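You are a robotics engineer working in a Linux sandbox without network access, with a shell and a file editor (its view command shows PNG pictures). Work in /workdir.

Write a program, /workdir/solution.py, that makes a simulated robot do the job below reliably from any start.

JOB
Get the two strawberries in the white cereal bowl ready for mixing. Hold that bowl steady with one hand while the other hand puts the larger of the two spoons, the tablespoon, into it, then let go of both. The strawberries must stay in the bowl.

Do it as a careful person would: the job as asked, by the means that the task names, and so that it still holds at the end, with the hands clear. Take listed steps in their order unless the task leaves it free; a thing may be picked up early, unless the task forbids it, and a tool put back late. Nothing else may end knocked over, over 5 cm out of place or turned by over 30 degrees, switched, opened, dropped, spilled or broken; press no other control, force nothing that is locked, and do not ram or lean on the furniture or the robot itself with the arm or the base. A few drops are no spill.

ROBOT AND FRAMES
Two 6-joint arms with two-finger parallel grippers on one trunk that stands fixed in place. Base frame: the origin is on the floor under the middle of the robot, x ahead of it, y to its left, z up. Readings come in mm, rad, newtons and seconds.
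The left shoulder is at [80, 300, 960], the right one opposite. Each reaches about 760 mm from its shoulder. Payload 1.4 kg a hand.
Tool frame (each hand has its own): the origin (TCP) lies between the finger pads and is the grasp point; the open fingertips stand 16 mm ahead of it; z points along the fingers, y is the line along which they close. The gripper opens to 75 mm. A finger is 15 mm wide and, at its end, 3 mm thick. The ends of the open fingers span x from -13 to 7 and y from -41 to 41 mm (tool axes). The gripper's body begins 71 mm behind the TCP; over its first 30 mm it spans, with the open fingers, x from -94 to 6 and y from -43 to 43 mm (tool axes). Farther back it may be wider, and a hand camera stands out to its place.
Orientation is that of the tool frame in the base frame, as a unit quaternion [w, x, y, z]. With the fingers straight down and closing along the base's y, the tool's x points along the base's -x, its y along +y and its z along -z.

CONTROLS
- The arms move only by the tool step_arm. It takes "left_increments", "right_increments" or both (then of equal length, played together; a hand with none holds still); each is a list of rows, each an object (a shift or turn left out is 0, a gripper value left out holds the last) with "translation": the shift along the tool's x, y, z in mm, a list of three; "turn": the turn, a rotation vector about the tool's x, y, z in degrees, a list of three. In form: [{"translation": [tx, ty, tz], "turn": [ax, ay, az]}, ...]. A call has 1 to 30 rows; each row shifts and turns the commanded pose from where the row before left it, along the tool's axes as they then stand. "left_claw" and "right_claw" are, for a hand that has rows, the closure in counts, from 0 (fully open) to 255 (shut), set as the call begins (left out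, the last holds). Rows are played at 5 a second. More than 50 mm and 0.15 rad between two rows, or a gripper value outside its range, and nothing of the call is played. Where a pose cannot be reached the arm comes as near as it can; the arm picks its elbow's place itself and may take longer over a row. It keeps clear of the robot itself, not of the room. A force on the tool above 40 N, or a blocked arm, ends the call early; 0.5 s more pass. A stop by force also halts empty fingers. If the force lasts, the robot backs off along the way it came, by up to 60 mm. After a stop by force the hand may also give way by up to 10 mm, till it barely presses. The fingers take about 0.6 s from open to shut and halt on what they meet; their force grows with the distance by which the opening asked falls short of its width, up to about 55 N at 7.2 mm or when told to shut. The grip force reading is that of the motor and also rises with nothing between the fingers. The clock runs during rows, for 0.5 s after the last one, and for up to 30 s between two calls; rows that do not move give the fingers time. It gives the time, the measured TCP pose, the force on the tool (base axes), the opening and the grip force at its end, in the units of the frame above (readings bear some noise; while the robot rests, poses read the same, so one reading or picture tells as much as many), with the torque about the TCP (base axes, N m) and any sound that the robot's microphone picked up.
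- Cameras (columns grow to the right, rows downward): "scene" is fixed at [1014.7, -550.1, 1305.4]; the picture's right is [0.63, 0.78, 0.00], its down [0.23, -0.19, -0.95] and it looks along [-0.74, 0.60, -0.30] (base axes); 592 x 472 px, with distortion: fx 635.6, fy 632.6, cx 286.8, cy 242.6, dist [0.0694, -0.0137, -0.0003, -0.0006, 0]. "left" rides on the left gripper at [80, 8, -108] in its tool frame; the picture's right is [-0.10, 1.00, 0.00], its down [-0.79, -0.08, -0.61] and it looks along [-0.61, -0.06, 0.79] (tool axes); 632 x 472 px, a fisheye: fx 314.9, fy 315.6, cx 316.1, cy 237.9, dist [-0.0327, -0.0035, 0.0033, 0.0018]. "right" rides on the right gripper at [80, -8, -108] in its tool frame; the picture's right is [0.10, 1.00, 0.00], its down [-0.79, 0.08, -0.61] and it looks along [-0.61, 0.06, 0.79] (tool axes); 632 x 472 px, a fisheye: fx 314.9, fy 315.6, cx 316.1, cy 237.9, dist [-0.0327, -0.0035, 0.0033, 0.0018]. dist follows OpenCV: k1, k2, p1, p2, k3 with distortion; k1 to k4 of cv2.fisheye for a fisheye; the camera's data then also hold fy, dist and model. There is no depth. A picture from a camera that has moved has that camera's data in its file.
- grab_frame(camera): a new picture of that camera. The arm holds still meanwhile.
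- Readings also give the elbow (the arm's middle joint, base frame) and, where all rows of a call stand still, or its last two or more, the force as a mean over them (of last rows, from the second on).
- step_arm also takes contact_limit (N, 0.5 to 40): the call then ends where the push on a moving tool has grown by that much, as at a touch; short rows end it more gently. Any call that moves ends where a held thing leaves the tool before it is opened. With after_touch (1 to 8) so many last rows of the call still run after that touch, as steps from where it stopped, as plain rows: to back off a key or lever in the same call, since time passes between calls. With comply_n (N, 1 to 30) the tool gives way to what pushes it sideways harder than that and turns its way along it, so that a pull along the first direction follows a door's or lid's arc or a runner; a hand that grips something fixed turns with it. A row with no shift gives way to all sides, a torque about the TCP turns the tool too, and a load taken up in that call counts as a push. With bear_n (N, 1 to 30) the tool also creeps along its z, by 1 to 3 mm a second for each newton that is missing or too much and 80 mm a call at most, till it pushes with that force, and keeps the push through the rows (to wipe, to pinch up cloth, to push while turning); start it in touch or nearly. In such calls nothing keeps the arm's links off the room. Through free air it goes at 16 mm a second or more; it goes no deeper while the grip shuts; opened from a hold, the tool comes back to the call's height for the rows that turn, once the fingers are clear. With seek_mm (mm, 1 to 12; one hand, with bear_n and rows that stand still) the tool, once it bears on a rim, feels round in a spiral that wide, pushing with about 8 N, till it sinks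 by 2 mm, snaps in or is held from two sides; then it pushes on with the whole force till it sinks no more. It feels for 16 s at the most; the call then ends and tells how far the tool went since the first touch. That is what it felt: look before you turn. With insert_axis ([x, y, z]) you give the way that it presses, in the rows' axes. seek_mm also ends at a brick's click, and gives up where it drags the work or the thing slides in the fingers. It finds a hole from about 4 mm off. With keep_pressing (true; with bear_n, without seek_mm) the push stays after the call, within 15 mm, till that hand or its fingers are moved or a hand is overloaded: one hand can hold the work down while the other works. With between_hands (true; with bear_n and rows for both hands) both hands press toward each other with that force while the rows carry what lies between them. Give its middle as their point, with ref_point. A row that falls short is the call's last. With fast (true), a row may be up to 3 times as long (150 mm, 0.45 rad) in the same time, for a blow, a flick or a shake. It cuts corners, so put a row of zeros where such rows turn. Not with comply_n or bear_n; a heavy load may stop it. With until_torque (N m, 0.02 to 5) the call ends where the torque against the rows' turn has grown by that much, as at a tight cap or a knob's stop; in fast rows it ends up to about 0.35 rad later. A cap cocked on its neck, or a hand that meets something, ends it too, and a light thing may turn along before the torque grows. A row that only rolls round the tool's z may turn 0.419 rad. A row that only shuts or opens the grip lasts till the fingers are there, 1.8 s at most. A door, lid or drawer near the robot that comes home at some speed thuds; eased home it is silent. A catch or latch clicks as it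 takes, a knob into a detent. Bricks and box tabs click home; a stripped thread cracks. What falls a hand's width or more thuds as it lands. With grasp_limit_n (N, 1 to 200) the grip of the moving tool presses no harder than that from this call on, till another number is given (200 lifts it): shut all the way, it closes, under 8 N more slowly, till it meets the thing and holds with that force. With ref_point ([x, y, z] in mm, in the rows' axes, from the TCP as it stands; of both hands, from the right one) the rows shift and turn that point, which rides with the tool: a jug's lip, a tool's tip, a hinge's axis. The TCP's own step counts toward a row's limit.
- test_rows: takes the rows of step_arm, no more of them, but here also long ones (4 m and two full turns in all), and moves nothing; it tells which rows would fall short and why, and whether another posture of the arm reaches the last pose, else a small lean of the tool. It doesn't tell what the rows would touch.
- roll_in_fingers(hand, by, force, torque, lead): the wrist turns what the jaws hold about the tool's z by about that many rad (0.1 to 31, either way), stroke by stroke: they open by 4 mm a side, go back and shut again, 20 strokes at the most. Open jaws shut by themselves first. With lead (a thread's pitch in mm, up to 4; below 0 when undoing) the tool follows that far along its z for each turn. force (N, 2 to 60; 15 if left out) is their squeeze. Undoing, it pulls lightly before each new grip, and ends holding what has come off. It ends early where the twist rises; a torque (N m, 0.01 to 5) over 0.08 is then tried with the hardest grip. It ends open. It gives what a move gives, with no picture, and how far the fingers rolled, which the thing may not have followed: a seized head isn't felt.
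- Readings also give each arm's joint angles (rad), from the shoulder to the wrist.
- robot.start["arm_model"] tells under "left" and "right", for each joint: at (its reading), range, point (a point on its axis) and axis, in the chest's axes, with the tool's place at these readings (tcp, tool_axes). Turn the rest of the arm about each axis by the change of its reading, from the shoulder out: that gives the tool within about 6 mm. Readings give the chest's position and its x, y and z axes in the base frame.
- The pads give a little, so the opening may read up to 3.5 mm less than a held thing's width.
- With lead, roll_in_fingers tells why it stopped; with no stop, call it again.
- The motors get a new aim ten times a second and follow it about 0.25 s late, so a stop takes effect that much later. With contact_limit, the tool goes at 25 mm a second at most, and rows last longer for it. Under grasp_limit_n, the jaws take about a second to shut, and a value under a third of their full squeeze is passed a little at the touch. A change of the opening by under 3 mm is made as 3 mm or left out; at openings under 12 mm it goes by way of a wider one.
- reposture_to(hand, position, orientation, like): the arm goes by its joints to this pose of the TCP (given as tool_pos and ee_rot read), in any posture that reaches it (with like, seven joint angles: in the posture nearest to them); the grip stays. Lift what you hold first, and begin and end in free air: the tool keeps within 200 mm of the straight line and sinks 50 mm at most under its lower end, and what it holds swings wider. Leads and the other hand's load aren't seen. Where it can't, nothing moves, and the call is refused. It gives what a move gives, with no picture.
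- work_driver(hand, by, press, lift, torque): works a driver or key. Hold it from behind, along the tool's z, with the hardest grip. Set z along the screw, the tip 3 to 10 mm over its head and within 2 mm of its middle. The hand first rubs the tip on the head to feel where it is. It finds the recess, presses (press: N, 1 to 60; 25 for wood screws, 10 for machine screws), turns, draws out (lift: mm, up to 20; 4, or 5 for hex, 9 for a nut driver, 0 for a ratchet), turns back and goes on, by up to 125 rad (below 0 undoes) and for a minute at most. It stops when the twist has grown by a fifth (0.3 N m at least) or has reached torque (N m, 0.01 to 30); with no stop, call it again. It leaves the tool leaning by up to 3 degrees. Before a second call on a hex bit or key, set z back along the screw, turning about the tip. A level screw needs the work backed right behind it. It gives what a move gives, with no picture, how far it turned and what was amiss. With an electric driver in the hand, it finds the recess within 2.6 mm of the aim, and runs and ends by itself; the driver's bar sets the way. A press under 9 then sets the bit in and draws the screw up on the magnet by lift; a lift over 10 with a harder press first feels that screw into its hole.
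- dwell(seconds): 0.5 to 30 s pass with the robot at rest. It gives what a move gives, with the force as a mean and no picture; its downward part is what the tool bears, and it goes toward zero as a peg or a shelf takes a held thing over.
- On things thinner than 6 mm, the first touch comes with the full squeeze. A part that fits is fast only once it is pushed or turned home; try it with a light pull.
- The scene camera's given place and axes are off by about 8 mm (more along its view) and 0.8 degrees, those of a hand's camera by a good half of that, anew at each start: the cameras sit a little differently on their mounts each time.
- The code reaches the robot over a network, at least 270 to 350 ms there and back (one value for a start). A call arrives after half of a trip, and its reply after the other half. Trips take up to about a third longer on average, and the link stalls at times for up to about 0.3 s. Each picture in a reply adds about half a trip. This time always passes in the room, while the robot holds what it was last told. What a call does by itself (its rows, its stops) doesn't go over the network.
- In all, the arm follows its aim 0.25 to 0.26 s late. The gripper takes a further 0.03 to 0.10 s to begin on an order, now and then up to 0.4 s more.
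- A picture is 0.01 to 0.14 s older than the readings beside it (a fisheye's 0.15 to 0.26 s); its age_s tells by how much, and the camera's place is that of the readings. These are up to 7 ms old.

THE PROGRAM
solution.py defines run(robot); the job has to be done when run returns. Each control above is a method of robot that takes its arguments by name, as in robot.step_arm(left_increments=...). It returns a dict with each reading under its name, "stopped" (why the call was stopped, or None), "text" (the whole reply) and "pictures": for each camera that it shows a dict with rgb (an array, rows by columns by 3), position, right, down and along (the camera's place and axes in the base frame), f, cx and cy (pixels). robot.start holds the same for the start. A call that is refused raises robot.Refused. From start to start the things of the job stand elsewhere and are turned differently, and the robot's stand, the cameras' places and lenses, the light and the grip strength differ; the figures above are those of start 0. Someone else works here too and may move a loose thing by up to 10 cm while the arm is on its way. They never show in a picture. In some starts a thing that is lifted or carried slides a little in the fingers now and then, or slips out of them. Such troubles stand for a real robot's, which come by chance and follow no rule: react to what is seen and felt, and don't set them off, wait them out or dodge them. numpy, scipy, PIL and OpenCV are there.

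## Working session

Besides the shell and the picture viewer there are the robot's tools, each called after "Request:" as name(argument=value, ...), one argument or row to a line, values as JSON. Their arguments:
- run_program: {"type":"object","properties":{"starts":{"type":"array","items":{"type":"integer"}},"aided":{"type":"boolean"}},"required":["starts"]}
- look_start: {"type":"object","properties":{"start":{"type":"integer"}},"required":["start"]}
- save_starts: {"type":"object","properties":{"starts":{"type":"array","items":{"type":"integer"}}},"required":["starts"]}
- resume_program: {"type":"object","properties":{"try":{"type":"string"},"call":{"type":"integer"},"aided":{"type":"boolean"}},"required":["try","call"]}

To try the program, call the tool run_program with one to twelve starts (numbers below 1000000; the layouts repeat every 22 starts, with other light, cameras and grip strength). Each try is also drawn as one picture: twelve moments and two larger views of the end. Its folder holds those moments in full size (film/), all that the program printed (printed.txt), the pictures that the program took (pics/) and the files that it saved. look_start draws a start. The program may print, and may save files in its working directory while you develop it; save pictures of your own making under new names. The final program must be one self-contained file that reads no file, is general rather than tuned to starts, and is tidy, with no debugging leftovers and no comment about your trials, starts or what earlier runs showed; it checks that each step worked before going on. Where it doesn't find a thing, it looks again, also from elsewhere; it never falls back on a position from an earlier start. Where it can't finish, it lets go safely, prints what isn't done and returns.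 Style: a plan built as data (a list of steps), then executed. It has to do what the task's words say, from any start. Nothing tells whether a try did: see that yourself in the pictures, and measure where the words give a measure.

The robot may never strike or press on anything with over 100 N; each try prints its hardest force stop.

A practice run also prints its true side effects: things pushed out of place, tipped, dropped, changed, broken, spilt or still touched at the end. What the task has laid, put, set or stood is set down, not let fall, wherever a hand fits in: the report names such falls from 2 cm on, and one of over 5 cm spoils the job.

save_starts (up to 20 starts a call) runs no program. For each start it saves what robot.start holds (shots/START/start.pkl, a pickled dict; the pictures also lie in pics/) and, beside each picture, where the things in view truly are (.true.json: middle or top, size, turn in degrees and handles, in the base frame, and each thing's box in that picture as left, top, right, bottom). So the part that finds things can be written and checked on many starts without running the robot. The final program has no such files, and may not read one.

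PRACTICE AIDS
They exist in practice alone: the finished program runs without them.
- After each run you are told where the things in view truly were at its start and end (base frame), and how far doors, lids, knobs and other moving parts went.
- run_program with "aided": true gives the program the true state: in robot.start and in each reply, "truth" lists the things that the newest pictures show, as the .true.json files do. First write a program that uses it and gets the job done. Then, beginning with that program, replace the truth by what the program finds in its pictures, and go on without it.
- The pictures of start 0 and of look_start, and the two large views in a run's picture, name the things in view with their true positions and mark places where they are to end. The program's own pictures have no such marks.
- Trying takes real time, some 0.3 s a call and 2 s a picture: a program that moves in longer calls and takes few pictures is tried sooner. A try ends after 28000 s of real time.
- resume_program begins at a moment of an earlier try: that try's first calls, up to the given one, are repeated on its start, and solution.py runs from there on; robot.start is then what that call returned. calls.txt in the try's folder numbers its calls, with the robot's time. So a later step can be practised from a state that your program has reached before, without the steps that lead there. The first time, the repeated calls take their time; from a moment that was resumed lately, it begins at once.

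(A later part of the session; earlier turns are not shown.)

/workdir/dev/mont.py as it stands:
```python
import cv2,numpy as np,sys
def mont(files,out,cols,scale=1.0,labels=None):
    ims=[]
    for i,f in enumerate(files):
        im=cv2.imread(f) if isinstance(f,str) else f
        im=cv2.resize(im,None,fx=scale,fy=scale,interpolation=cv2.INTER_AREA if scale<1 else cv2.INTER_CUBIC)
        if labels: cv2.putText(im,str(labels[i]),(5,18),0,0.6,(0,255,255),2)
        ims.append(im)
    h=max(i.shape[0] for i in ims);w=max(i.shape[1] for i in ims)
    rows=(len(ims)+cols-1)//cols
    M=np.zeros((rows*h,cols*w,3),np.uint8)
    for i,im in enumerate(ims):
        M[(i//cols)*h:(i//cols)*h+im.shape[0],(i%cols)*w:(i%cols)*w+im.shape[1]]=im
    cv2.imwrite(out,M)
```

```bash
cd /workdir/dev && sed -n 606,632p main.py; sed -n 936,950p main.py; cat debug.py; cat v.sh
```

```text
        return pose

    def sight_carried(self):
        """Learn from the right hand's camera how the spoon lies in the left hand."""
        reckoned = self.left.pose @ np.linalg.inv(self.grip)
        picture = self.right.look()
        picture.hide_hand(self.left, 3)
        across, pitches = range(-24, 25, 4), (-4, 0, 4)
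        offsets = np.array(list(itertools.product(across, range(-12, 13, 4), across, [0], pitches, [0])), float)
        pose, score = search(outline_match, picture, varied(reckoned, offsets), (4, 4, 4, 0, 3, 2), 12)
        dbg("sight_carried", pose[:3, 3], (np.linalg.inv(reckoned) @ pose)[:3, 3], np.degrees(rotation_between(reckoned, pose)), score)  # DEBUG
        if score > 0.22:
            error, ray = pose[:3, 3] - reckoned[:3, 3], pose[:3, 3] - picture.eye
            error -= 0.5 * (error @ ray) / (ray @ ray) * ray    # one picture is least sure of the distance
            self.grip = np.linalg.inv(shift(*error) @ reckoned) @ self.left.pose

    # -- planning

    def clearance(self, pose, holding=True):
        """The least gap between the left hand at this pose and the counter, the bowl and the hand on it."""
        balls, radius = apply(pose, HAND_BALLS[:, :3]), HAND_BALLS[:, 3]
        height, out = balls[:, 2] - COUNTER, np.linalg.norm(balls[:, :2] - self.bowl[:2, 3], axis=1) - RIM_RADIUS - 3
        gaps = [np.hypot(np.maximum(self.edge - 8 - balls[:, 0], 0), np.maximum(height, 0)),
                np.hypot(np.maximum(out, 0), np.maximum(height - RIM_HEIGHT, 0))]
        if holding:
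            others = apply(self.bowl @ self.hold, HAND_BALLS[:, :3])
            gaps.append((np.linalg.norm(balls[:, None] - others, axis=2) - radius).min(1) - 5)


def run(robot):
    job = Job(robot)
    for _ in range(ATTEMPTS):
        job.goal = None
        undone = execute(job, PLAN)
        if job.goal is not None:        # the spoon was on its way, so it may be in the bowl
            unconfirmed = execute(job, CHECK)
            if not unconfirmed:
                print("Done: the tablespoon is in the bowl with the strawberries.")
                return
            undone += unconfirmed
    print("Not done:", "; ".join(undone))


import pickle, sys, traceback, builtins
_run = run
_LOG, _TXT = [], []
def dbg(*a):
    _TXT.append(' '.join(str(np.round(x, 2).tolist()) if isinstance(x, (np.ndarray, float, np.floating)) else str(x) for x in a))
def _pose(r, side):
    w, x, y, z = r[side + "_ee_rot"]; p = shift(*r[side + "_tool_pos"]); p[:3, :3] = Rotation.from_quat([x, y, z, w]).as_matrix(); return p
def _chain():
    return '<'.join(f.name for f in traceback.extract_stack()[::-1][2:6] if f.name not in ('play', 'run', '<module>', '<lambda>', '<listcomp>', '<genexpr>'))
class _Proxy:
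    def __init__(s, r): s.r, s.start, s.Refused, s.last, s.n = r, r.start, r.Refused, r.start, 0
    def step_arm(s, **k):
        r = s.last = s.r.step_arm(**k); s.n += 1
        for side in ('left', 'right'):
            if side + '_increments' in k:
                dbg(f"  c{s.n} t{r['time']:.0f} {side[0]} n{len(k[side+'_increments'])}", r[side + '_tool_pos'], 'F', r[side + '_ft_force'], 'w', r[side + '_grip_width'], r['stopped'] or '',
                    {a: b for a, b in k.items() if 'incr' not in a} or '', _chain(), [l for l in r['text'].split('\n') if not l.startswith(('time:', 'left_', 'right_', 'chest', 'left joints', 'right joints', 'truth'))][:3] or '')
        return r
    def grab_frame(s, camera):
        r = s.r.grab_frame(camera=camera); s.n += 1
        T = {}
        for t in r.get('truth', []): T.setdefault(t['name'], t)
        dbg(f"  c{s.n} pic {len(_LOG)} {camera} {_chain()}", *[f"| {n[-5:]} {T[n]['centre']} y{T[n].get('yaw')} t{T[n].get('tilt')}" for n in ('tablespoon', 'dessert bowl') if n in T])
        _LOG.append((_chain(), camera, {k: r[k] for k in ('pictures', 'truth') if k in r}, _pose(s.last, 'left'), _pose(s.last, 'right'), s.last['left_grip_width'], s.last['right_grip_width']))
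        return r
    def __getattr__(s, n):
        s.n += 1
        return getattr(s.r, n)
def print(*a):
    dbg('PRINT', *a); builtins.print(*a)
def run(robot):
    try: _run(_Proxy(robot))
    finally:
        pickle.dump(_LOG, open('log.pkl', 'wb')); open('dbg.txt', 'w').write('\n'.join(_TXT) + '\n')
# v.sh run from to : compact log
sed -e ':a;N;$!ba;s/\n     lag/ lag/g' /workdir/runs/$1/dbg.txt | sed -e "s/{'left_claw'/{/;s/{'right_claw'/{/;s/'grasp_limit_n'//;s/\.0\b//g;s/, /,/g;s/<lay_spoon_handy//;s/<bring_spoon//;s/look<//;s/move<//;s/<execute//;s/<take_spoon//" | sed -n "${2:-1},${3:-999}p" | cut -c1-200
```

```bash
cd /workdir/dev && bash v.sh 013_start110 | head -230
```

```text
     LEANT 0.56 4.53
  c1 t2 l n9 [397.6,297.6,1005.4] F [-1,-0.7,-1] w 75.1   rise<find_bowl  lag [-1,0.5,-4.6]
     LEANT 0.71 4.69
  c2 t5 r n9 [399.3,-297.7,1004.6] F [3,-0.3,1.1] w 75.1   rise<find_bowl  lag [0.6,-0,-5.4]
  c3 pic 0 scene scene<bowl_hints<find_bowl | spoon [513,151,910] y-126 t4 |  bowl [600,-100,934] y-90 t0
scene bowl [597.9,-96.22,900] 0.72
  c4 t8 r n10 [515,-128.9,1063.9] F [0,-0.1,0.5] w 75.1  {: 0} travel<point_at<locate  lag [-2.44,-2.21,1.03]
  c5 pic 1 right locate<find_bowl | spoon [513,151,910] y-126 t4 |  bowl [600,-100,934] y-90 t0
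mount right [-5.56,1.89,8.63] 0.51
see_bowl [605.08,-98.16,903.78] 0.61 633.41
     LEANT 1.61 3.76
  c6 t12 l n11 [460.3,168.6,1072.8] F [-2.8,1.8,-2.2] w 75.1  {: 0} travel<find_counter_edge  lag [5.22,-1.4,2.8]
  c7 pic 2 left find_counter_edge | spoon [513,151,910] y-126 t4 |  bowl [600,-100,934] y-90 t0
mount left [0.48,3.55,-0.24] 0.5
edge 445.08
hold (-135,25,0)
ways [(63,-57,20),(66,-62,20),(69,-62,20),(72,-62,20),(60,-57,17),(57,-57,14)]
  c8 pic 3 scene scene<spoon_hints<locate<find_spoon | spoon [513,151,910] y-126 t4 |  bowl [600,-100,934] y-90 t0
scene spoon [510.94,161.58,900] -126.21 0.5
  c9 t18 l n6 [461.6,174.7,1038.1] F [0.7,-1.7,0.4] w 75.1  {: 0} travel<point_at<locate  lag [-0.3,-1.95,-2.85]
  c10 pic 4 left locate<find_spoon | spoon [513,151,910] y-126 t4 |  bowl [600,-100,934] y-90 t0
   lies 0.47 0.27
see_spoon [523.92,138.63,899.2] -128.03 0.47
shift (-29,5,10,0) -40 88.03 0.3
  c11 t26 l n22 [541.5,160.1,967.1] F [0.7,-0.7,0.1] w 75.1   travel  lag [-0.2,-0.82,0.64]
  c12 pic 5 left sight_spoon | spoon [521,69,910] y-122 t4 |  bowl [600,-100,934] y-90 t0
   lies 0.01 0.01
sight_spoon [0.39,-2.69,0] -0.99 z -0.79 0.01 True
PRINT Could not lay the tablespoon handy: the tablespoon is no longer where it lay.
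     LEANT -43.04 4.69
  c13 t28 l n4 [551,157.6,1001.1] F [-0.6,0.5,-1.9] w 75.1   rise<release_spoon  lag [9.3,-3.32,-8.9]
  c14 pic 6 scene scene<bowl_hints<find_bowl | spoon [521,69,910] y-122 t4 |  bowl [600,-100,934] y-90 t0
scene bowl [597.73,-96.2,900] 0.68
  c15 t30 r n2 [515.6,-127.8,1063.9] F [-1.4,-1,-0.2] w 75.1  {: 0} travel<point_at<locate  lag [-1.67,-1.11,1.03]
  c16 pic 7 right locate<find_bowl | spoon [521,69,910] y-122 t4 |  bowl [600,-100,934] y-90 t0
see_bowl [604.19,-98.5,903.28] 0.61 643.32
hold (-135,25,0)
ways [(63,-57,20),(66,-62,20),(69,-62,20),(72,-62,20),(60,-57,17),(57,-57,14)]
     LEANT 2.6 3.5
  c17 t36 l n21 [475.1,154,1035.7] F [5.4,-2,2.8] w 75.1  {: 0} travel<point_at<locate  lag [-0.09,-1.16,-5.25]
  c18 pic 8 left locate<find_spoon | spoon [521,69,910] y-122 t4 |  bowl [600,-100,934] y-90 t0
   lies 0.41 0.29
see_spoon [527.56,63.35,906.76] -124.98 0.41
  c19 t40 l n4 [470.3,92.9,1031.1] F [0,1.1,-0.9] w 75.1  {: 0} travel<point_at<locate  lag [-0.81,0.76,-4.85]
  c20 pic 9 left locate<find_spoon | spoon [521,69,910] y-122 t4 |  bowl [600,-100,934] y-90 t0
   lies 0.44 0.25
see_spoon [530.34,52.76,902.51] -124.37 0.44
shift (-15,20,20,0) -10 114.37 0.3
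  c21 t48 l n23 [539.3,64,960.5] F [7.2,-4.6,2.7] w 75.1   travel  lag [-0.47,-0.84,-6.51]
  c22 pic 10 left sight_spoon | spoon [521,69,910] y-122 t4 |  bowl [600,-100,934] y-90 t0
   lies 0.36 0.32
sight_spoon [-1.15,-9.04,0] 1.74 z 0.96 0.36 True
  c23 t51 l n3 [535.4,68.6,948.9] F [3.6,-2,3.9] w 40  {: 119} take_spoon  lag [2.45,-2.33,6.81]
  c24 pic 11 left sight_spoon | spoon [521,70,910] y-122 t7 |  bowl [600,-100,934] y-90 t0
   lies 0.26 0.27
sight_spoon [0.57,0.7,0] 0.92 z -1.47 0.26 True
  c25 t54 l n3 [534.4,68.6,947.8] F [4.5,-1.8,9.5] w 27.8  {: 160} steer  lag [3.6,-3.82,21.53]
  c26 t56 l n5 [541.8,64.2,949.9] F [0.6,-0.1,11.5] w 27.8   steer 
PRINT Could not lay the tablespoon handy: the left arm stopped: it fell short.
  c27 t57 l n4 [543.6,62.8,952.2] F [1.8,0.5,11.8] w 45.5  {: 99,: 200} fingers<release_spoon<let_go_safely  lag [1.8,-1.4,2.3]
  c28 t59 l n5 [534,68.9,969.3] F [-5.5,3,-1.6] w 45.9   rise<release_spoon 
PRINT While letting go: the left arm stopped: it fell short
  c29 t61 l n4 [538.6,71.6,1010.4] F [-5.8,2.6,-2.5] w 45.9   rise<find_bowl  lag [4.6,2.7,0.4]
  c30 pic 12 scene scene<bowl_hints<find_bowl | spoon [523,68,910] y-122 t4 |  bowl [600,-100,934] y-90 t0
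scene bowl [597.98,-96.05,900] 0.68
  c31 t63 r n2 [516,-127,1063.5] F [-2.8,-1.2,-1.8] w 75.1  {: 0} travel<point_at<locate  lag [-1.53,-0.46,0.63]
  c32 pic 13 right locate<find_bowl | spoon [523,68,910] y-122 t4 |  bowl [600,-100,934] y-90 t0
see_bowl [604.74,-98.98,903.77] 0.58 556.4
hold (-135,25,0)
ways [(63,-57,20),(66,-62,20),(69,-62,20),(72,-62,20),(60,-57,17),(57,-57,14)]
  c33 t69 l n22 [471.1,87.8,1025.7] F [5.6,-3.6,2.7] w 74.7  {: 0} travel<point_at<locate  lag [2.74,0.66,-10.25]
  c34 pic 14 left locate<find_spoon | spoon [523,68,910] y-122 t4 |  bowl [600,-100,934] y-90 t0
   lies 0.38 0.26
see_spoon [529.16,56.69,907.99] -124.37 0.38
shift (-15,20,20,0) -10 114.37 0.3
  c35 t77 l n23 [539.3,70.3,953.6] F [7.9,-4,3.2] w 74.7   travel  lag [0.88,1.78,-13.41]
  c36 pic 15 left sight_spoon | spoon [523,68,910] y-122 t4 |  bowl [600,-100,934] y-90 t0
   lies 0.45 0.38
sight_spoon [-0.76,-3.9,0] 1.5 z 3.98 0.45 True
  c37 t80 l n3 [536.2,72.8,931.3] F [11.9,-4.9,2.6] w 40  {: 119} take_spoon  lag [0.58,1.41,-10.79]
  c38 pic 16 left sight_spoon | spoon [523,68,910] y-122 t4 |  bowl [600,-100,934] y-90 t0
   lies 0.42 0.34
sight_spoon [1.13,-1,0] -0.5 z 4.46 0.42 True
  c39 t82 l n2 [534.9,72.4,930.3] F [4.3,-1.9,0.1] w 27.8  {: 160} steer  lag [1.32,2.84,-12.79]
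  c40 t84 l n5 [534.1,72.2,927.8] F [6.5,-1.4,5.4] w 27.8   steer  lag [1.26,4.07,3.71]
  c41 t85 l n3 [533.4,71.6,927.4] F [-3.5,1.7,3.5] w 27.8   feel_down  lag [0.56,3.47,8.31]
touch [-3.33,2.6,-9.46] [-0.76,0.63,10.31]
  c42 t86 l n3 [533.6,72.5,927.7] F [-6.6,2.8,-0.7] w 27.8   ease_up  lag [0.76,4.37,1.61]
  c43 t88 l n2 [534.3,72.3,928.9] F [-7.2,2.3,-1.5] w 27.8   ease_up  lag [1.46,4.17,-0.19]
  c44 t90 l n8 [535.1,71.8,929.2] F [-2.8,0.1,-0.7] w 2.6  {: 255,: 200} fingers  lag [2.26,3.67,0.11]
  c45 pic 17 left take_spoon | spoon [519,72,920] y-128 t81 |  bowl [600,-100,934] y-90 t0
PRINT Could not lay the tablespoon handy: the fingers missed the tablespoon's edges.
  c46 t92 l n2 [534.2,74,926.7] F [-3.8,1.7,0] w 2.6   put_back<let_go_safely  lag [-0.1,1.7,-2.2]
  c47 t93 l n2 [534.2,74,926.7] F [-3.8,0.4,-0.8] w 2.6   put_back<let_go_safely  lag [-0.1,1.7,-2.2]
  c48 t95 l n4 [537.6,72.7,930.8] F [0.2,0.5,1.6] w 45.5  {: 99,: 200} fingers<release_spoon<let_go_safely  lag [3.3,0.4,1.9]
     LEANT -7.25 4.88
  c49 t97 l n7 [551.7,71.9,1014.6] F [0.8,0.3,-0.2] w 45.5   rise<release_spoon  lag [17.4,-0.4,4.6]
  c50 pic 18 scene scene<bowl_hints<find_bowl | spoon [509,81,910] y-138 t4 |  bowl [600,-100,934] y-90 t0
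scene bowl [597.95,-96.28,900] 0.67
  c51 t99 r n2 [516.2,-126.7,1063.7] F [-1,-1.4,-0.5] w 75.1  {: 0} travel<point_at<locate  lag [-1.28,0.04,0.83]
  c52 pic 19 right locate<find_bowl | spoon [509,81,910] y-138 t4 |  bowl [600,-100,934] y-90 t0
see_bowl [604.72,-99.2,903.73] 0.59 567.17
hold (-135,25,0)
ways [(63,-57,20),(66,-62,20),(69,-62,20),(72,-62,20),(60,-57,17),(57,-57,14)]
  c53 t105 l n22 [470.7,88.8,1025.3] F [6.5,-3.4,3.5] w 75.1  {: 0} travel<point_at<locate  lag [1.85,0.65,-10.65]
  c54 pic 20 left locate<find_spoon | spoon [509,81,910] y-138 t4 |  bowl [600,-100,934] y-90 t0
   lies 0.39 0.24
see_spoon [518.88,65.78,900.12] -137.69 0.39
shift (-52,0,15,0) -40 97.69 0.3
  c55 t113 l n23 [556,102.4,949.4] F [8.9,-4,1.1] w 75.1   travel  lag [-0.7,0.85,-16.6]
  c56 pic 21 left sight_spoon | spoon [509,81,910] y-138 t4 |  bowl [600,-100,934] y-90 t0
   lies 0.36 0.3
sight_spoon [0.44,-9.06,0] -1.3 z 0.08 0.36 True
  c57 t116 l n3 [549.3,111.6,928.5] F [6.1,-3.3,1.6] w 40  {: 119} take_spoon  lag [-0.99,3.63,-12.5]
  c58 pic 22 left sight_spoon | spoon [509,81,910] y-138 t4 |  bowl [600,-100,934] y-90 t0
   lies 0.37 0.28
sight_spoon [0.46,-1.58,0] -0.61 z 1.05 0.37 True
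  c59 t118 l n2 [549.9,108.5,931.3] F [7.7,-3,0.2] w 28.1  {: 160} steer  lag [-0,3.27,-10.7]
  c60 t120 l n5 [549.9,109.7,925.5] F [4.2,-2.3,5.1] w 28.1   steer  lag [0.99,4.1,2.5]
  c61 t122 l n3 [550.1,109.9,925.4] F [6.6,-3.5,7] w 28.1   feel_down  lag [1.19,4.3,7.4]
touch [1.57,2.42,-9.08] [1.19,1.03,9.4]
  c62 t123 l n3 [549.8,110.1,925.8] F [-1.5,0.8,1.2] w 28.1   ease_up  lag [0.89,4.5,0.8]
  c63 t124 l n2 [549.1,110.2,926] F [-5.3,2.5,-2] w 28.1   ease_up  lag [0.19,4.6,-2]
  c64 t125 l n2 [549.6,110,929.5] F [-4.9,2.6,-1.6] w 28.1   ease_up  lag [0.69,4.4,-1.5]
  c65 t128 l n8 [553.2,108.3,935.8] F [-1.6,-0.3,1.9] w 1.5  {: 255,: 200} fingers  lag [4.29,2.7,4.8]
  c66 pic 23 left take_spoon | spoon [506,88,920] y-153 t76 |  bowl [600,-100,934] y-90 t0
PRINT Could not lay the tablespoon handy: the fingers missed the tablespoon's edges.
  c67 t130 l n2 [553.8,109.4,935.2] F [-1.6,-0.1,2] w 1.1   put_back<let_go_safely  lag [4.2,-0.6,5.7]
  c68 t131 l n2 [553.9,109.5,935.2] F [0.1,0.4,1.6] w 1.1   put_back<let_go_safely  lag [4.3,-0.5,5.7]
  c69 t133 l n4 [552.8,110.6,934.4] F [0.1,-0.2,2.1] w 45.9  {: 99,: 200} fingers<release_spoon<let_go_safely  lag [3.2,0.6,4.9]
     LEANT -16.28 6.8
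  c70 t135 l n7 [565.3,107.1,1007.7] F [3.4,-0.9,1.2] w 45.9   rise<release_spoon  lag [15.7,-2.9,-2.3]
  c71 pic 24 scene scene<bowl_hints<find_bowl | spoon [502,97,910] y-164 t4 |  bowl [600,-100,934] y-90 t0
scene bowl [597.96,-95.91,900] 0.7
  c72 t137 r n2 [516.7,-126.6,1063.7] F [-0.7,0.1,-0.6] w 75.1  {: 0} travel<point_at<locate  lag [-0.82,-0.18,0.83]
  c73 pic 25 right locate<find_bowl | spoon [502,97,910] y-164 t4 |  bowl [600,-100,934] y-90 t0
see_bowl [604.58,-99.89,903.49] 0.6 603.92
hold (-135,25,0)
ways [(63,-57,20),(66,-62,20),(69,-62,20),(72,-62,20),(60,-57,17),(57,-57,14)]
  c74 t143 l n22 [454.1,102,1027.6] F [8.4,-5.4,5.4] w 74.7  {: 0} travel<point_at<locate  lag [0.81,-0.84,-8.35]
  c75 pic 26 left locate<find_spoon | spoon [502,97,910] y-164 t4 |  bowl [600,-100,934] y-90 t0
   lies 0.27 0.19
see_spoon [520.44,85.77,899.11] -165.81 0.27
  c76 pic 27 scene scene<spoon_hints<locate<find_spoon | spoon [502,97,910] y-164 t4 |  bowl [600,-100,934] y-90 t0
scene spoon [491.01,103.3,900] 1.3 0.23
  c77 t150 l n5 [493.5,187.2,1036] F [-5.1,-0.5,-1.9] w 74.7  {: 0} travel<point_at<locate  lag [-0.27,1.09,0.05]
  c78 pic 28 left locate<find_spoon | spoon [502,97,910] y-164 t4 |  bowl [600,-100,934] y-90 t0
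   lies 0.29 0.2
see_spoon [513.02,91.7,899.19] -162.44 0.29
  c79 t155 l n7 [490.4,62.5,1028] F [-4.2,2,-1.7] w 74.7  {: 0} travel<point_at<locate  lag [0.6,5.56,-1.9]
  c80 pic 29 left locate<find_spoon | spoon [502,97,910] y-164 t4 |  bowl [600,-100,934] y-90 t0
   lies 0.28 0.19
see_spoon [510.79,85.17,903.65] -165.3 0.28
  c81 t161 l n12 [503.5,317.6,1043.5] F [-7,-1.1,-3.6] w 74.7  {: 0} travel<point_at<locate  lag [-0.32,-0.34,2.55]
  c82 pic 30 left locate<find_spoon | spoon [502,97,910] y-164 t4 |  bowl [600,-100,934] y-90 t0
   lies 0.2 0.19
see_spoon [615.72,152.19,894.85] -138.16 0.2
  c83 t166 l n8 [579.7,191.5,1022.8] F [-7.7,2.7,-2.5] w 74.7  {: 0} travel<point_at<locate  lag [-1.26,3.41,-0.07]
  c84 pic 31 left locate<find_spoon | spoon [502,97,910] y-164 t4 |  bowl [600,-100,934] y-90 t0
   lies 0.2 0.17
see_spoon [629.87,129.46,893.22] -153.57 0.2
  c85 t170 l n7 [580.6,62.4,1009.6] F [0.8,-0.3,-0.8] w 74.7  {: 0} travel<point_at<locate  lag [3.02,1.89,-5.31]
  c86 pic 32 left locate<find_spoon | spoon [502,97,910] y-164 t4 |  bowl [600,-100,934] y-90 t0
   lies 0.19 0.09
see_spoon [758.84,-26.88,897.16] 70.46 0.19
  c87 t176 l n12 [579.2,319.2,1025.9] F [-4.5,0,-1.5] w 74.7  {: 0} travel<point_at<locate  lag [0.11,2.03,3.03]
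  c88 pic 33 left locate<find_spoon | spoon [502,97,910] y-164 t4 |  bowl [600,-100,934] y-90 t0
   lies 0.11 0.08
see_spoon [787.42,249.42,900.3] -122.96 0.11
PRINT Could not find the tablespoon: the tablespoon is not to be seen.
  c89 pic 34 scene scene<bowl_hints<find_bowl | spoon [502,97,910] y-164 t4 |  bowl [600,-100,934] y-90 t0
scene bowl [597.69,-96.08,900] 0.7
  c90 t181 r n2 [516.7,-126.3,1063.2] F [0.1,0.4,-0.4] w 75.1  {: 0} travel<point_at<locate  lag [-0.54,0.28,0.33]
  c91 pic 35 right locate<find_bowl | spoon [502,97,910] y-164 t4 |  bowl [600,-100,934] y-90 t0
see_bowl [605.14,-99.46,903.43] 0.61 637.65
hold (-135,25,0)
ways [(63,-57,20),(66,-62,20),(69,-62,20),(72,-62,20),(60,-57,17),(57,-57,14)]
  c92 t184 l n11 [455.2,104.5,1035.8] F [0.1,0.3,0.3] w 74.7  {: 0} travel<point_at<locate  lag [1.91,1.66,-0.15]
  c93 pic 36 left locate<find_spoon | spoon [502,97,910] y-164 t4 |  bowl [600,-100,934] y-90 t0
   lies 0.28 0.19
see_spoon [510.86,87.39,907] -166.81 0.28
  c94 pic 37 scene scene<spoon_hints<locate<find_spoon | spoon [502,97,910] y-164 t4 |  bowl [600,-100,934] y-90 t0
scene spoon [490.52,103.71,900] 1.42 0.24
  c95 t191 l n5 [493.7,185.9,1035.9] F [-6.9,1.6,-4] w 74.7  {: 0} travel<point_at<locate  lag [-0.07,-0.21,-0.05]
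  c96 pic 38 left locate<find_spoon | spoon [502,97,910] y-164 t4 |  bowl [600,-100,934] y-90 t0
   lies 0.29 0.23
see_spoon [513.51,91.39,898.65] -162.34 0.29
  c97 t196 l n7 [490.4,60.3,1027.3] F [-5.5,3.6,-3.7] w 74.7  {: 0} travel<point_at<locate  lag [0.6,3.36,-2.6]
  c98 pic 39 left locate<find_spoon | spoon [502,97,910] y-164 t4 |  bowl [600,-100,934] y-90 t0
   lies 0.28 0.19
see_spoon [510.32,85.15,903.75] -165.66 0.28
  c99 t202 l n12 [505.3,318.4,1041.1] F [0.9,-0.1,2.5] w 74.7  {: 0} travel<point_at<locate  lag [1.48,0.46,0.15]
  c100 pic 40 left locate<find_spoon | spoon [502,97,910] y-164 t4 |  bowl [600,-100,934] y-90 t0
   lies 0.2 0.19
see_spoon [623.12,148.85,894.18] -139.61 0.2
  c101 t207 l n8 [579.3,193.3,1021.7] F [-3.9,0.5,-2.4] w 74.7  {: 0} travel<point_at<locate  lag [-1.66,5.21,-1.17]
  c102 pic 41 left locate<find_spoon | spoon [502,97,910] y-164 t4 |  bowl [600,-100,934] y-90 t0
   lies 0.19 0.17
see_spoon [630.23,131.85,897.33] -154.23 0.19
  c103 t211 l n7 [578.9,65.1,1012.4] F [-7,3.6,-2] w 74.7  {: 0} travel<point_at<locate  lag [1.32,4.59,-2.51]
  c104 pic 42 left locate<find_spoon | spoon [502,97,910] y-164 t4 |  bowl [600,-100,934] y-90 t0
   lies 0.18 0.09
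see_spoon [754.51,-15.35,898.47] 72.93 0.18
  c105 t217 l n12 [579.4,318.7,1025] F [-6.1,0.3,-2] w 74.7  {: 0} travel<point_at<locate  lag [0.31,1.53,2.13]
  c106 pic 43 left locate<find_spoon | spoon [502,97,910] y-164 t4 |  bowl [600,-100,934] y-90 t0
   lies 0.16 0.07
see_spoon [725.68,235.59,899.27] -39.7 0.16
PRINT Could not find the tablespoon: the tablespoon is not to be seen.
PRINT Not done: find the tablespoon; lay the tablespoon handy; hold the bowl; bring the tablespoon over the bowl; lay the tablespoon in the bowl; let go of the tablespoon; let go of the bowl
```

```bash
cd /workdir/dev && cat showlog.py; python showlog.py ../runs/013_start110 10,11,15,16,17,21,22,23,26 0.8 3; ls ../runs/013_start110; sed -n 20,32p ../runs/013_start110/calls.txt | cut -c1-400
```

```text
import sys,pickle
from mont import *
L=pickle.load(open(sys.argv[1]+'/log.pkl','rb'))
sel=sys.argv[2].split(',');sc=float(sys.argv[3]);cols=int(sys.argv[4])
ims=[];lab=[]
for i,(tag,c,r,*_) in enumerate(L):
    if f'{tag}:{c}' in sel or str(i) in sel:
        im=r['pictures'][c]['rgb'][...,::-1].copy()
        if c=='scene' and len(sys.argv)>5:
            x,y=map(int,sys.argv[5].split(','));im=cv2.resize(cv2.getRectSubPix(im,(237,177),(x,y)),(632,472),interpolation=cv2.INTER_CUBIC)
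        ims.append(cv2.convertScaleAbs(im,alpha=1.4));lab.append(f'{i} {tag} {c}')
mont(ims,'m0.png',cols,sc,lab)
calls.txt
dbg.txt
film
film.png
log.pkl
pics
printed.txt
solution.py
20 40.5 s grab_frame
21 48.5 s step_arm
22 48.8 s grab_frame
23 51.1 s step_arm
24 51.4 s grab_frame
25 53.8 s step_arm
26 55.6 s step_arm
27 57.4 s step_arm
28 59.2 s step_arm
29 60.8 s step_arm
30 61.1 s grab_frame
31 62.7 s step_arm
32 62.9 s grab_frame
```

View /workdir/dev/m0.png

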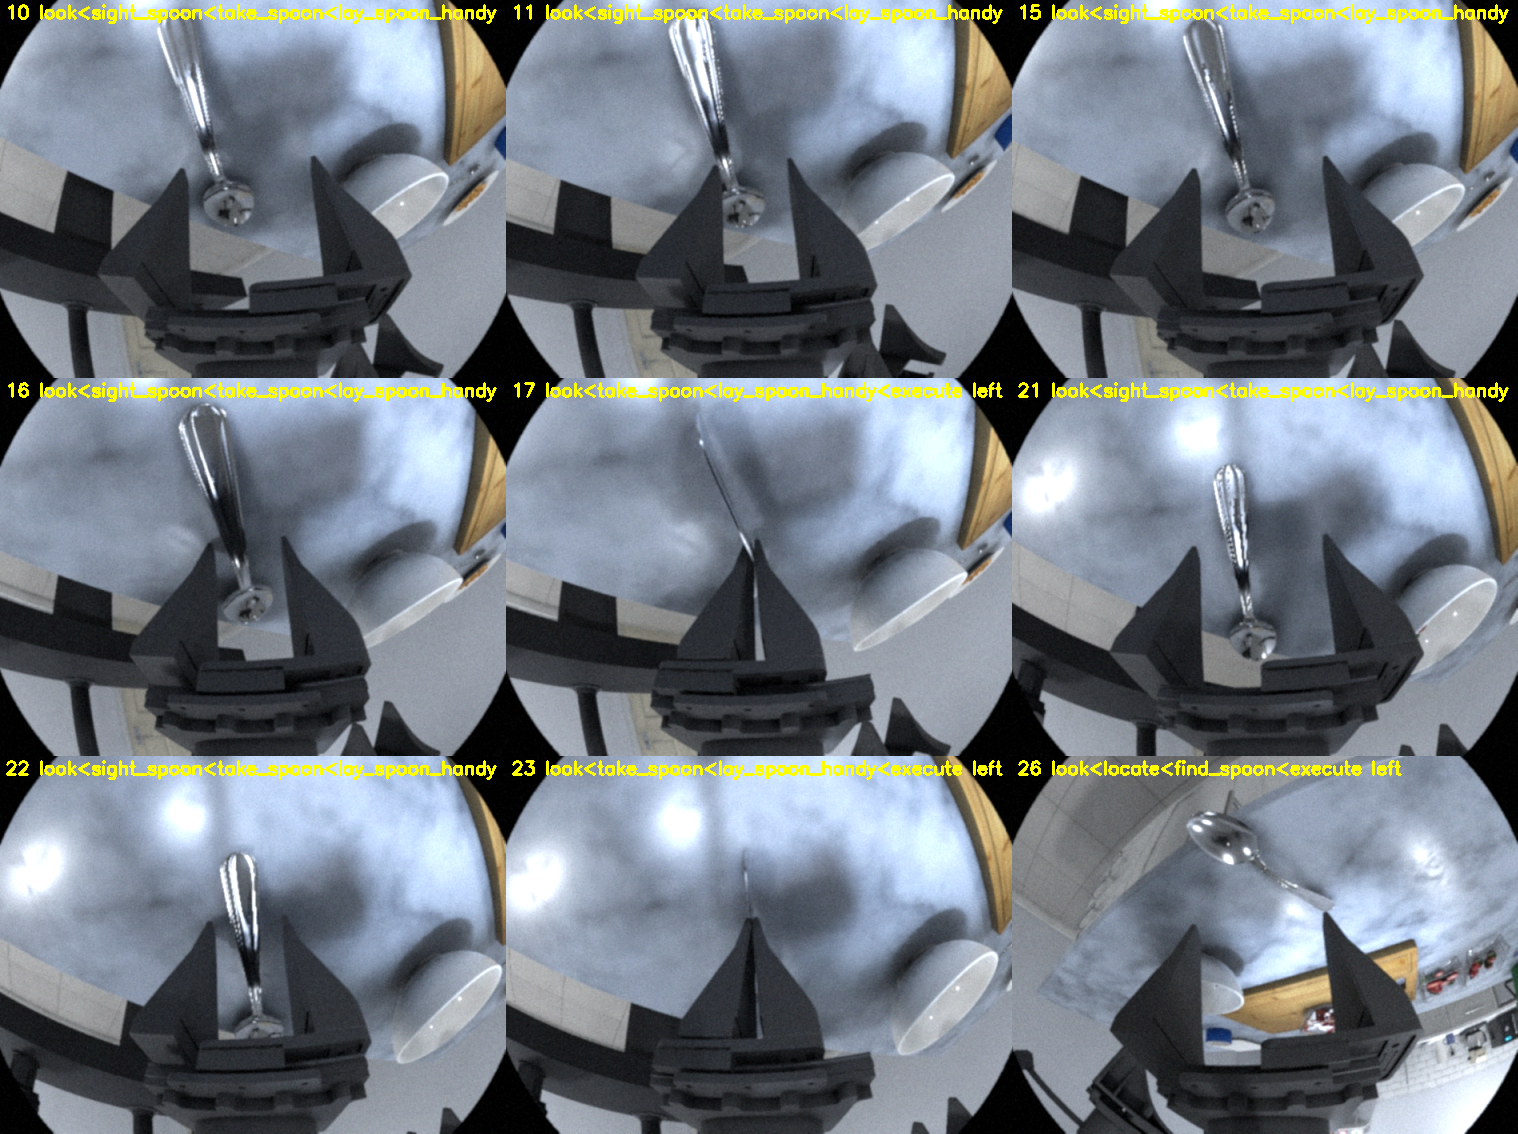

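```bash
cd /workdir/dev && bash v.sh 013_start130 | grep -v "lies\|LEANT" | cut -c1-170 | head -75
```

```text
  c1 t2 l n9 [306,297.5,1007.1] F [0.2,-0.2,-2.2] w 74.9   rise<find_bowl  lag [0,-0.1,-2.9]
  c2 t5 r n9 [308.4,-302.6,1007.4] F [-0.3,-0.1,-1.3] w 74.9   rise<find_bowl  lag [-0.2,-0.9,-2.6]
  c3 pic 0 scene scene<bowl_hints<find_bowl | spoon [481,121,910] y-30 t4 |  bowl [550,-50,934] y-90 t0
scene bowl [565.95,-53.99,900] 0.74
  c4 t9 r n13 [487.6,-93.7,1066.8] F [3.1,0.8,3.5] w 74.9  {: 0} travel<point_at<locate  lag [-0.98,-2.07,3.93]
  c5 pic 1 right locate<find_bowl | spoon [481,121,910] y-30 t4 |  bowl [550,-50,934] y-90 t0
mount right [-1.81,-0.13,4.32] 0.47
see_bowl [556.58,-34.77,915.74] 0.5 679.58
  c6 t14 l n12 [404.9,171.1,1071.6] F [-2.6,2.2,-3.6] w 74.9  {: 0} travel<find_counter_edge  lag [-1.68,1.1,1.6]
  c7 pic 2 left find_counter_edge | spoon [481,121,910] y-30 t4 |  bowl [550,-50,934] y-90 t0
mount left [3.73,-2.24,-0.36] 0.54
edge 398.58
hold (-135,15,0)
ways [(48,-57,20),(51,-62,20),(54,-62,20),(57,-62,20),(42,-52,17),(45,-57,17),(60,-62,20),(63,-62,20),(66,-62,20),(69,-62,20),(72,-62,20),(39,-52,14)]
  c8 pic 3 scene scene<spoon_hints<locate<find_spoon | spoon [481,121,910] y-30 t4 |  bowl [550,-50,934] y-90 t0
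scene spoon [494.98,115.04,900] -31.25 0.56
  c9 t19 l n6 [446.2,138.2,1042.4] F [-4.9,2.1,-3.2] w 74.9  {: 0} travel<point_at<locate  lag [-1.57,3.09,1.45]
  c10 pic 4 left locate<find_spoon | spoon [481,121,910] y-30 t4 |  bowl [550,-50,934] y-90 t0
see_spoon [484.76,118.65,897.57] -28.4 0.66
  c11 t26 r n16 [483.4,-84,1028.7] F [-5.2,-3.4,-3] w 74.9   travel<hold_bowl  lag [-1.37,0.62,4.23]
  c12 pic 5 right sight_bowl<hold_bowl | spoon [481,121,910] y-30 t4 |  bowl [550,-50,934] y-90 t0
sight_bowl [556.33,-37.8,912.55] [2.44,-2.63,0] 0.73 rim [553.22,-40.69,980.41]
  c13 t28 r n5 [492,-92.2,993] F [5.6,3.5,3] w 39.9  {: 119} steer<hold_bowl  lag [-0.44,0.92,-4.53]
  c14 pic 6 right sight_bowl<hold_bowl | spoon [481,121,910] y-30 t4 |  bowl [550,-50,934] y-90 t0
sight_bowl [555.07,-40.72,914.32] [2.89,-2.7,0.01] 0.55 rim [551.87,-44.15,982.16]
  c15 t31 r n4 [497.5,-95.7,985] F [3.8,3.2,2] w 39.9   steer<hold_bowl  lag [-1.04,0.97,-2.21]
  c16 t32 r n3 [500.1,-96.2,981.3] F [1.7,1.3,1.5] w 39.9   steer<hold_bowl  lag [-0.94,0.44,1.03]
at rim [-1.25,0.65,-3.97]
  c17 t37 r n8 [499.6,-95.6,976.5] F [-1.1,-0.5,0.4] w 5.7  {: 255,: 10} fingers<hold_bowl  lag [-1.44,1.04,-3.77]
  c18 pic 7 right sight_bowl<hold_bowl | spoon [481,121,910] y-30 t4 |  bowl [550,-50,934] y-90 t0
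sight_bowl [549.57,-44.33,916.45] [2.43,-1.89,0.02] 0.51 rim [547.33,-47.21,984.35]
way (48,-57,20)
  c19 t39 l n5 [438.7,142.3,963.1] F [4.5,-3.9,1.7] w 74.9   travel  lag [0.15,-1.34,-3.91]
  c20 pic 8 left sight_spoon | spoon [481,121,910] y-30 t4 |  bowl [550,-50,934] y-90 t0
sight_spoon [1.48,1.31,0] 0.16 z -3.35 0.54 True
  c21 t43 l n7 [441.2,142.9,938.5] F [3.5,-2.9,-0.3] w 39.9  {: 119} take_spoon  lag [0.73,-1.19,-1.66]
  c22 pic 9 left sight_spoon | spoon [481,121,910] y-30 t4 |  bowl [550,-50,934] y-91 t0
sight_spoon [13.16,-1.98,0] -0.16 z -7.67 0.75 False
  c23 t45 l n2 [439.3,143.2,932.4] F [3.1,-0.9,1.7] w 28.1  {: 160} steer  lag [0.5,-0.32,-0.43]
  c24 t47 l n5 [440.7,141.8,918.2] F [0.5,-0.5,2.9] w 28.1   steer  lag [1.67,-0.86,5.61]
  c25 t48 l n3 [441.5,141.1,917.7] F [-1.8,1.4,8.4] w 28.1   feel_down  lag [2.47,-1.56,10.11]
touch [-3.44,-0.16,0.03] [1.97,-1.24,2.54]
  c26 t50 l n3 [441.7,141.8,918.2] F [-1.5,1.6,0.3] w 28.1   ease_up  lag [2.67,-0.86,3.61]
  c27 t51 l n2 [440.9,141.8,918.5] F [-1.5,1.1,-2.1] w 28.1   ease_up  lag [1.87,-0.86,0.91]
  c28 t52 l n2 [439.9,142.3,918.5] F [0.1,-0.2,-1.7] w 28.1   ease_up  lag [0.87,-0.36,-2.09]
  c29 t54 l n2 [439.4,142.6,918.5] F [-0.1,-0.5,-3.1] w 28.1   ease_up  lag [0.37,-0.06,-5.09]
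  c30 t55 l n2 [437.6,143.1,919] F [0.2,-0.9,-2.4] w 28.1   ease_up  lag [-1.43,0.44,-7.59]
  c31 t58 l n8 [437.9,143.2,920.1] F [-1.1,0.1,-0.9] w 13.7  {: 255,: 200} fingers  lag [-1.13,0.54,-6.49]
  c32 pic 10 left take_spoon | spoon [481,120,910] y-30 t3 |  bowl [550,-50,934] y-91 t0
  c33 t60 l n4 [434.1,145,942.8] F [-1.9,0.9,-3.4] w 13.7   carry  lag [-4.45,1.36,-10.36]
  c34 pic 11 left carry | spoon [477,122,933] y-30 t4 |  bowl [550,-50,934] y-91 t0
  c35 t64 l n20 [418.4,148.3,1014.3] F [-0.4,0.5,-0.6] w 0 stopped in row 11 (left hand): the held thing left the tool; the commanded pose is now the measured one  carry 
PRINT Could not bring the tablespoon over the bowl: the left arm stopped: stopped in row 11 (left hand): the held thing left the tool; the commanded pose is now the measu
  c36 t66 l n4 [418.4,148.3,1014.3] F [0.2,0.6,0] w 46.4  {: 99,: 200} fingers<release_spoon<let_go_safely  lag [0,0,0]
  c37 t68 l n5 [417.1,148.8,1069] F [-2.9,0.2,-2.5] w 46.4   rise<release_spoon  lag [-1.3,0.5,-0.3]
  c38 t69 r n4 [498.7,-94.4,976.9] F [1.2,1.3,-0.4] w 45.6  {: 99,: 200} fingers<release_bowl<let_go_safely  lag [-2.34,2.24,-3.37]
  c39 t72 r n7 [481.7,-97.1,1014.2] F [0.2,0.3,-0.9] w 45.6   release_bowl<let_go_safely  lag [-0.31,0.42,-12.3]
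  c40 t76 l n18 [439.3,345.1,1046.4] F [-1.8,0,-2.1] w 74.9  {: 0} travel<point_at<clear_view  lag [-0.77,-2.82,1.51]
  c41 t80 r n15 [481.3,-82.5,1063] F [7.5,4,5.2] w 74.5  {: 0} travel<point_at<check_bowl  lag [0.54,-0.74,-6.9]
  c42 pic 12 right check_bowl | spoon [373,191,10] y-149 t4 |  bowl [550,-50,934] y-92 t0
check [555.3,-34.4,915.58] 0.49 736.67
in_bowl [568.95,14.4,964.51] -107.7 [-4.25,-7.2,32.11] 0.1
  c43 t84 r n4 [449.6,-129.2,1068.3] F [6.1,3.3,4.4] w 74.5  {: 0} travel<point_at<check_bowl  lag [0.48,3.12,-7.65]
  c44 pic 13 right check_bowl | spoon [373,191,10] y-149 t4 |  bowl [550,-50,934] y-92 t0
check [552.55,-41.59,913.29] 0.39 671.35
in_bowl [506.78,0.78,954.93] -57.18 [-11.82,-7.97,34.39] 0.12
  c45 t88 r n6 [491.4,-43.2,1064.1] F [4.8,1.8,3.6] w 74.5  {: 0} travel<point_at<check_bowl  lag [-2.06,-1.88,1.23]
  c46 pic 14 right check_bowl | spoon [373,191,10] y-149 t4 |  bowl [550,-50,934] y-92 t0
check [549.71,-35.63,916.27] 0.54 774.48
in_bowl [562.87,11.11,959.59] -109.6 [-6.46,-10.24,32.93] 0.12
  c47 t91 r n4 [425.3,-60.3,1069.2] F [5,3.2,3.6] w 74.5  {: 0} travel<point_at<check_bowl  lag [1.03,1.61,-6.75]
  c48 pic 15 right check_bowl | spoon [373,191,10] y-149 t4 |  bowl [550,-50,934] y-92 t0
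check [548.01,-34.96,916.63] 0.45 676.15
in_bowl [562.19,22.29,962.43] -99.65 [4.03,-1.25,31.16] 0.16
PRINT Could not confirm what is in the bowl: it does not show the tablespoon.
```

```bash
cd /workdir/dev && bash v.sh 013_start132 | grep -v "lies" | grep -n "PRINT\|reach\|held\|shift (\|way \|carried" | cut -c1-220
```

```text
23:shift (-15,10,15,0) -40 88.28 0.3
27:PRINT Could not lay the tablespoon handy: the tablespoon is no longer where it lay.
43:shift (-15,-35,5,0) -100 33.41 0
60:  c33 t72 l n16 [506.2,245.3,942.3] F [1.2,-0.4,0.1] w 0 stopped in row 13 (left hand): the held thing left the tool; the commanded pose is now the measured one  carry ['stopped in row 13 (left hand):
61:PRINT Could not lay the tablespoon handy: the left arm stopped: stopped in row 13 (left hand): the held thing left the tool; the commanded pose is now the measured one.
77:shift (-15,-25,0,180) 90 -139.73 0
104:shift (-29,10,-5,0) 40 -51.22 0.3
143:way (63,-57,20)
167:  c112 pic 38 right sight_carried<lay_spoon_in | spoon [569,-51,976] y-56 t26 |  bowl [608,-106,935] y-99 t1
168:sight_carried [590.55,-59.4,1009.36] [-8.01,11.3,24.38] [-0,-9.04,0.11] 0.22
170:  c114 pic 39 right sight_carried<lay_spoon_in | spoon [578,-57,957] y-56 t17 |  bowl [608,-106,934] y-99 t1
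171:sight_carried [602.26,-66.41,1006.99] [-1.64,11.89,24.95] [0,-3.95,-0] 0.22
175:  c118 pic 40 right sight_carried<lay_spoon_in | spoon [565,-47,960] y-55 t32 |  bowl [608,-106,934] y-99 t0
176:sight_carried [602.51,-74.55,977.63] [17.67,9.47,11.81] [0.04,-6.69,-1.15] 0.15
178:  c120 t241 l n4 [543.9,-30.6,946.3] F [3,-1.4,1.2] w 45.5  {: 99,: 200} fingers<release_spoon ["left hand out of reach,approached as far as the arm can: row 1 (row 1: the arm can't take that pose fro
179:PRINT Could not let go of the tablespoon: the left arm stopped: it fell short.
190:PRINT Done: the tablespoon is in the bowl with the strawberries.
```

```bash
cd /workdir/dev && bash v.sh 013_start132 | grep -v "lies" | sed -n 134,192p | cut -c1-190; grep "out of reach" ../runs/013_start132/dbg.txt | cut -c1-900; python showlog.py ../runs/013_start132 37,38,39,40,41,42 0.8 3
```

```text
  c87 t182 r n6 [542.9,-152.7,992.8] F [0.6,1.3,0.2] w 40  {: 119} steer<hold_bowl  lag [-4.11,-1.58,0.78]
  c88 pic 31 right sight_bowl<hold_bowl | spoon [537,226,910] y42 t4 |  bowl [600,-100,934] y-90 t0
sight_bowl [608.01,-102.36,902.45] [-1.05,-2.39,-0.02] 0.46 rim [605.17,-101.11,970.38]
  c89 t184 r n5 [552.1,-152.1,979.8] F [4.9,1.4,3.8] w 40   steer<hold_bowl  lag [-2.99,-1.61,6.03]
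  c90 t186 r n3 [553.2,-152.2,967.1] F [2.2,0.8,1.9] w 40   steer<hold_bowl  lag [-2.93,-1.19,3.06]
at rim [1.36,-0.38,1.64]
  c91 t190 r n8 [553.2,-151.7,964.5] F [2.5,0.9,1.3] w 10.1  {: 255,: 10} fingers<hold_bowl  lag [-2.93,-0.69,0.46]
  c92 pic 32 right sight_bowl<hold_bowl | spoon [537,226,910] y42 t4 |  bowl [608,-107,935] y-101 t1
sight_bowl [613.71,-107.82,905.8] [0.41,-2.45,0.01] 0.49 rim [610.81,-108.31,973.73]
way (63,-57,20)
  c93 t195 l n14 [505.2,193.7,960.7] F [6.8,-0.5,2.8] w 75   travel  lag [-0.49,0.19,-6.31]
  c94 pic 33 left sight_spoon | spoon [537,226,910] y42 t4 |  bowl [608,-106,935] y-100 t1
sight_spoon [-3.51,-3.71,0] 3.22 z -0.76 0.44 True
  c95 t199 l n11 [505,188.1,932.3] F [4.7,-1.8,0.5] w 40  {: 119} take_spoon  lag [-0.17,-0.33,-7.86]
  c96 pic 34 left sight_spoon | spoon [537,226,910] y42 t4 |  bowl [608,-106,935] y-100 t1
sight_spoon [8.17,1.08,0] -0.21 z -0.98 0.64 False
  c97 t202 l n7 [505.5,189,930.7] F [4.1,-2.5,-1] w 28.1  {: 160} steer  lag [0.87,-0.57,-5.77]
  c98 t204 l n5 [505.6,188.7,920.8] F [0.2,0.3,2.5] w 28.1   steer  lag [2.02,-1.12,5.42]
  c99 t206 l n3 [506.9,189.1,920.7] F [1.6,-2.7,4.6] w 27.8   feel_down  lag [3.32,-0.72,10.32]
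touch [-8,-1.7,-2.11] [2.44,-0.15,8.09]
  c100 t207 l n3 [506.8,188.7,921.2] F [-0.4,2.4,-1.4] w 28.1   ease_up  lag [3.22,-1.12,3.82]
  c101 t209 l n2 [506.8,189.8,921.2] F [-0.2,0.7,-0.6] w 28.1   ease_up  lag [3.22,-0.02,0.82]
  c102 t210 l n2 [505.2,190.1,921.5] F [0,0.9,-0.9] w 28.1   ease_up  lag [1.62,0.28,-1.88]
  c103 t211 l n2 [504,191.1,922.1] F [-0.7,1.2,-2.6] w 28.1   ease_up  lag [0.42,1.28,-4.28]
  c104 t214 l n8 [503.3,190.9,921.7] F [-0.4,0.8,-0.2] w 12.2  {: 255,: 200} fingers  lag [-0.28,1.08,-4.68]
  c105 pic 35 left take_spoon | spoon [538,225,910] y43 t5 |  bowl [608,-106,935] y-99 t1
  c106 t216 l n4 [502.6,193.5,937.6] F [-0.3,-0.8,-3] w 12.2   carry  lag [-3.09,-0.01,-13.01]
  c107 pic 36 left carry | spoon [539,224,924] y39 t6 |  bowl [608,-106,935] y-99 t1
  c108 t224 l n30 [555,-24,1009.9] F [-6.4,4,-1.4] w 11.7   carry  lag [-2.43,2.12,-2.2]
  c109 t225 l n1 [555,-24.1,1010.1] F [-5.3,4,-2.3] w 11.7   carry  lag [-2.43,2.02,-2]
  c110 pic 37 left carry | spoon [581,-49,986] y-56 t9 |  bowl [608,-106,935] y-99 t1
     LEANT -8.23 4.41
  c111 t228 l n10 [556.2,-27.5,1011.1] F [-6.2,3.8,-3.1] w 11.7   lay_spoon_in  lag [-1.89,-0.38,-0.34]
  c112 pic 38 right sight_carried<lay_spoon_in | spoon [569,-51,976] y-56 t26 |  bowl [608,-106,935] y-99 t1
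sight_carried [590.55,-59.4,1009.36] [-8.01,11.3,24.38] [-0,-9.04,0.11] 0.22
  c113 t232 l n7 [557.5,-35.1,984.1] F [5.5,-2.8,4.6] w 11.7   steer<lay_spoon_in  lag [5.01,-3.4,8.51]
  c114 pic 39 right sight_carried<lay_spoon_in | spoon [578,-57,957] y-56 t17 |  bowl [608,-106,934] y-99 t1
sight_carried [602.26,-66.41,1006.99] [-1.64,11.89,24.95] [0,-3.95,-0] 0.22
  c115 t235 l n8 [546.2,-32.5,954] F [1.2,0.8,3.1] w 11.5   steer<lay_spoon_in  lag [10.46,-3.84,22.16]
  c116 t236 l n3 [543.1,-30.8,946.6] F [2.2,-0.7,4.5] w 11.5   feel_down<lay_spoon_in  lag [7.36,-2.14,19.76]
  c117 t238 l n3 [543.3,-30.9,946.4] F [5.1,-1.4,6.8] w 11.5   feel_down<lay_spoon_in  lag [7.56,-2.24,24.56]
  c118 pic 40 right sight_carried<lay_spoon_in | spoon [565,-47,960] y-55 t32 |  bowl [608,-106,934] y-99 t0
sight_carried [602.51,-74.55,977.63] [17.67,9.47,11.81] [0.04,-6.69,-1.15] 0.15
  c119 pic 41 scene scene<lay_spoon_in | spoon [565,-47,960] y-55 t32 |  bowl [608,-106,934] y-99 t0
  c120 t241 l n4 [543.9,-30.6,946.3] F [3,-1.4,1.2] w 45.5  {: 99,: 200} fingers<release_spoon ["left hand out of reach,approached as far as the arm can: row 1 (row 1: the arm can't take tha
PRINT Could not let go of the tablespoon: the left arm stopped: it fell short.
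  c121 t243 l n5 [537.3,-27.9,981.6] F [-2.6,1.4,-2.1] w 45.5   rise<release_spoon  lag [-6.6,2.7,-28.4]
  c122 t245 r n4 [553.6,-152.9,966.1] F [-5.7,-1.6,-3] w 46  {: 99,: 200} fingers<release_bowl<let_go_safely  lag [-2.53,-1.89,2.06]
  c123 t247 r n6 [532.6,-147.9,998.5] F [0.6,-1.2,-2.4] w 46   release_bowl<let_go_safely  lag [-2.07,-2.35,-10.37]
  c124 t248 r n2 [533,-147.9,1001.4] F [-0.1,0.2,-1.8] w 46   rise<release_bowl  lag [-1.67,-2.35,-8.6]
  c125 t252 l n15 [468.7,293.5,1013.4] F [-4.4,-0.1,-2.1] w 74.5  {: 0} travel<point_at<clear_view  lag [-10.26,0.91,-27.55]
  c126 t256 r n15 [528.8,-139.5,1057.2] F [8.6,2.3,4.3] w 75  {: 0} travel<point_at<check_bowl  lag [-0.76,-2.91,-5.67]
  c127 pic 42 right check_bowl | spoon [565,-43,962] y-54 t20 |  bowl [608,-106,934] y-99 t0
check [613.35,-105.79,904.38] 0.56 91.77
in_bowl [574.34,-43.16,952.36] -48.05 [0.19,17.55,34.89] 0.37
  c128 pic 43 scene scene<check_bowl | spoon [565,-43,962] y-54 t20 |  bowl [608,-106,934] y-99 t0
PRINT Done: the tablespoon is in the bowl with the strawberries.
  c120 t241 l n4 [543.9, -30.6, 946.3] F [3.0, -1.4, 1.2] w 45.5  {'left_claw': 99, 'grasp_limit_n': 200} fingers<release_spoon<execute ["left hand out of reach, approached as far as the arm can: row 1 (row 1: the arm can't take that pose from this posture; short by 0.0 mm and 0.07 rad)"]
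```

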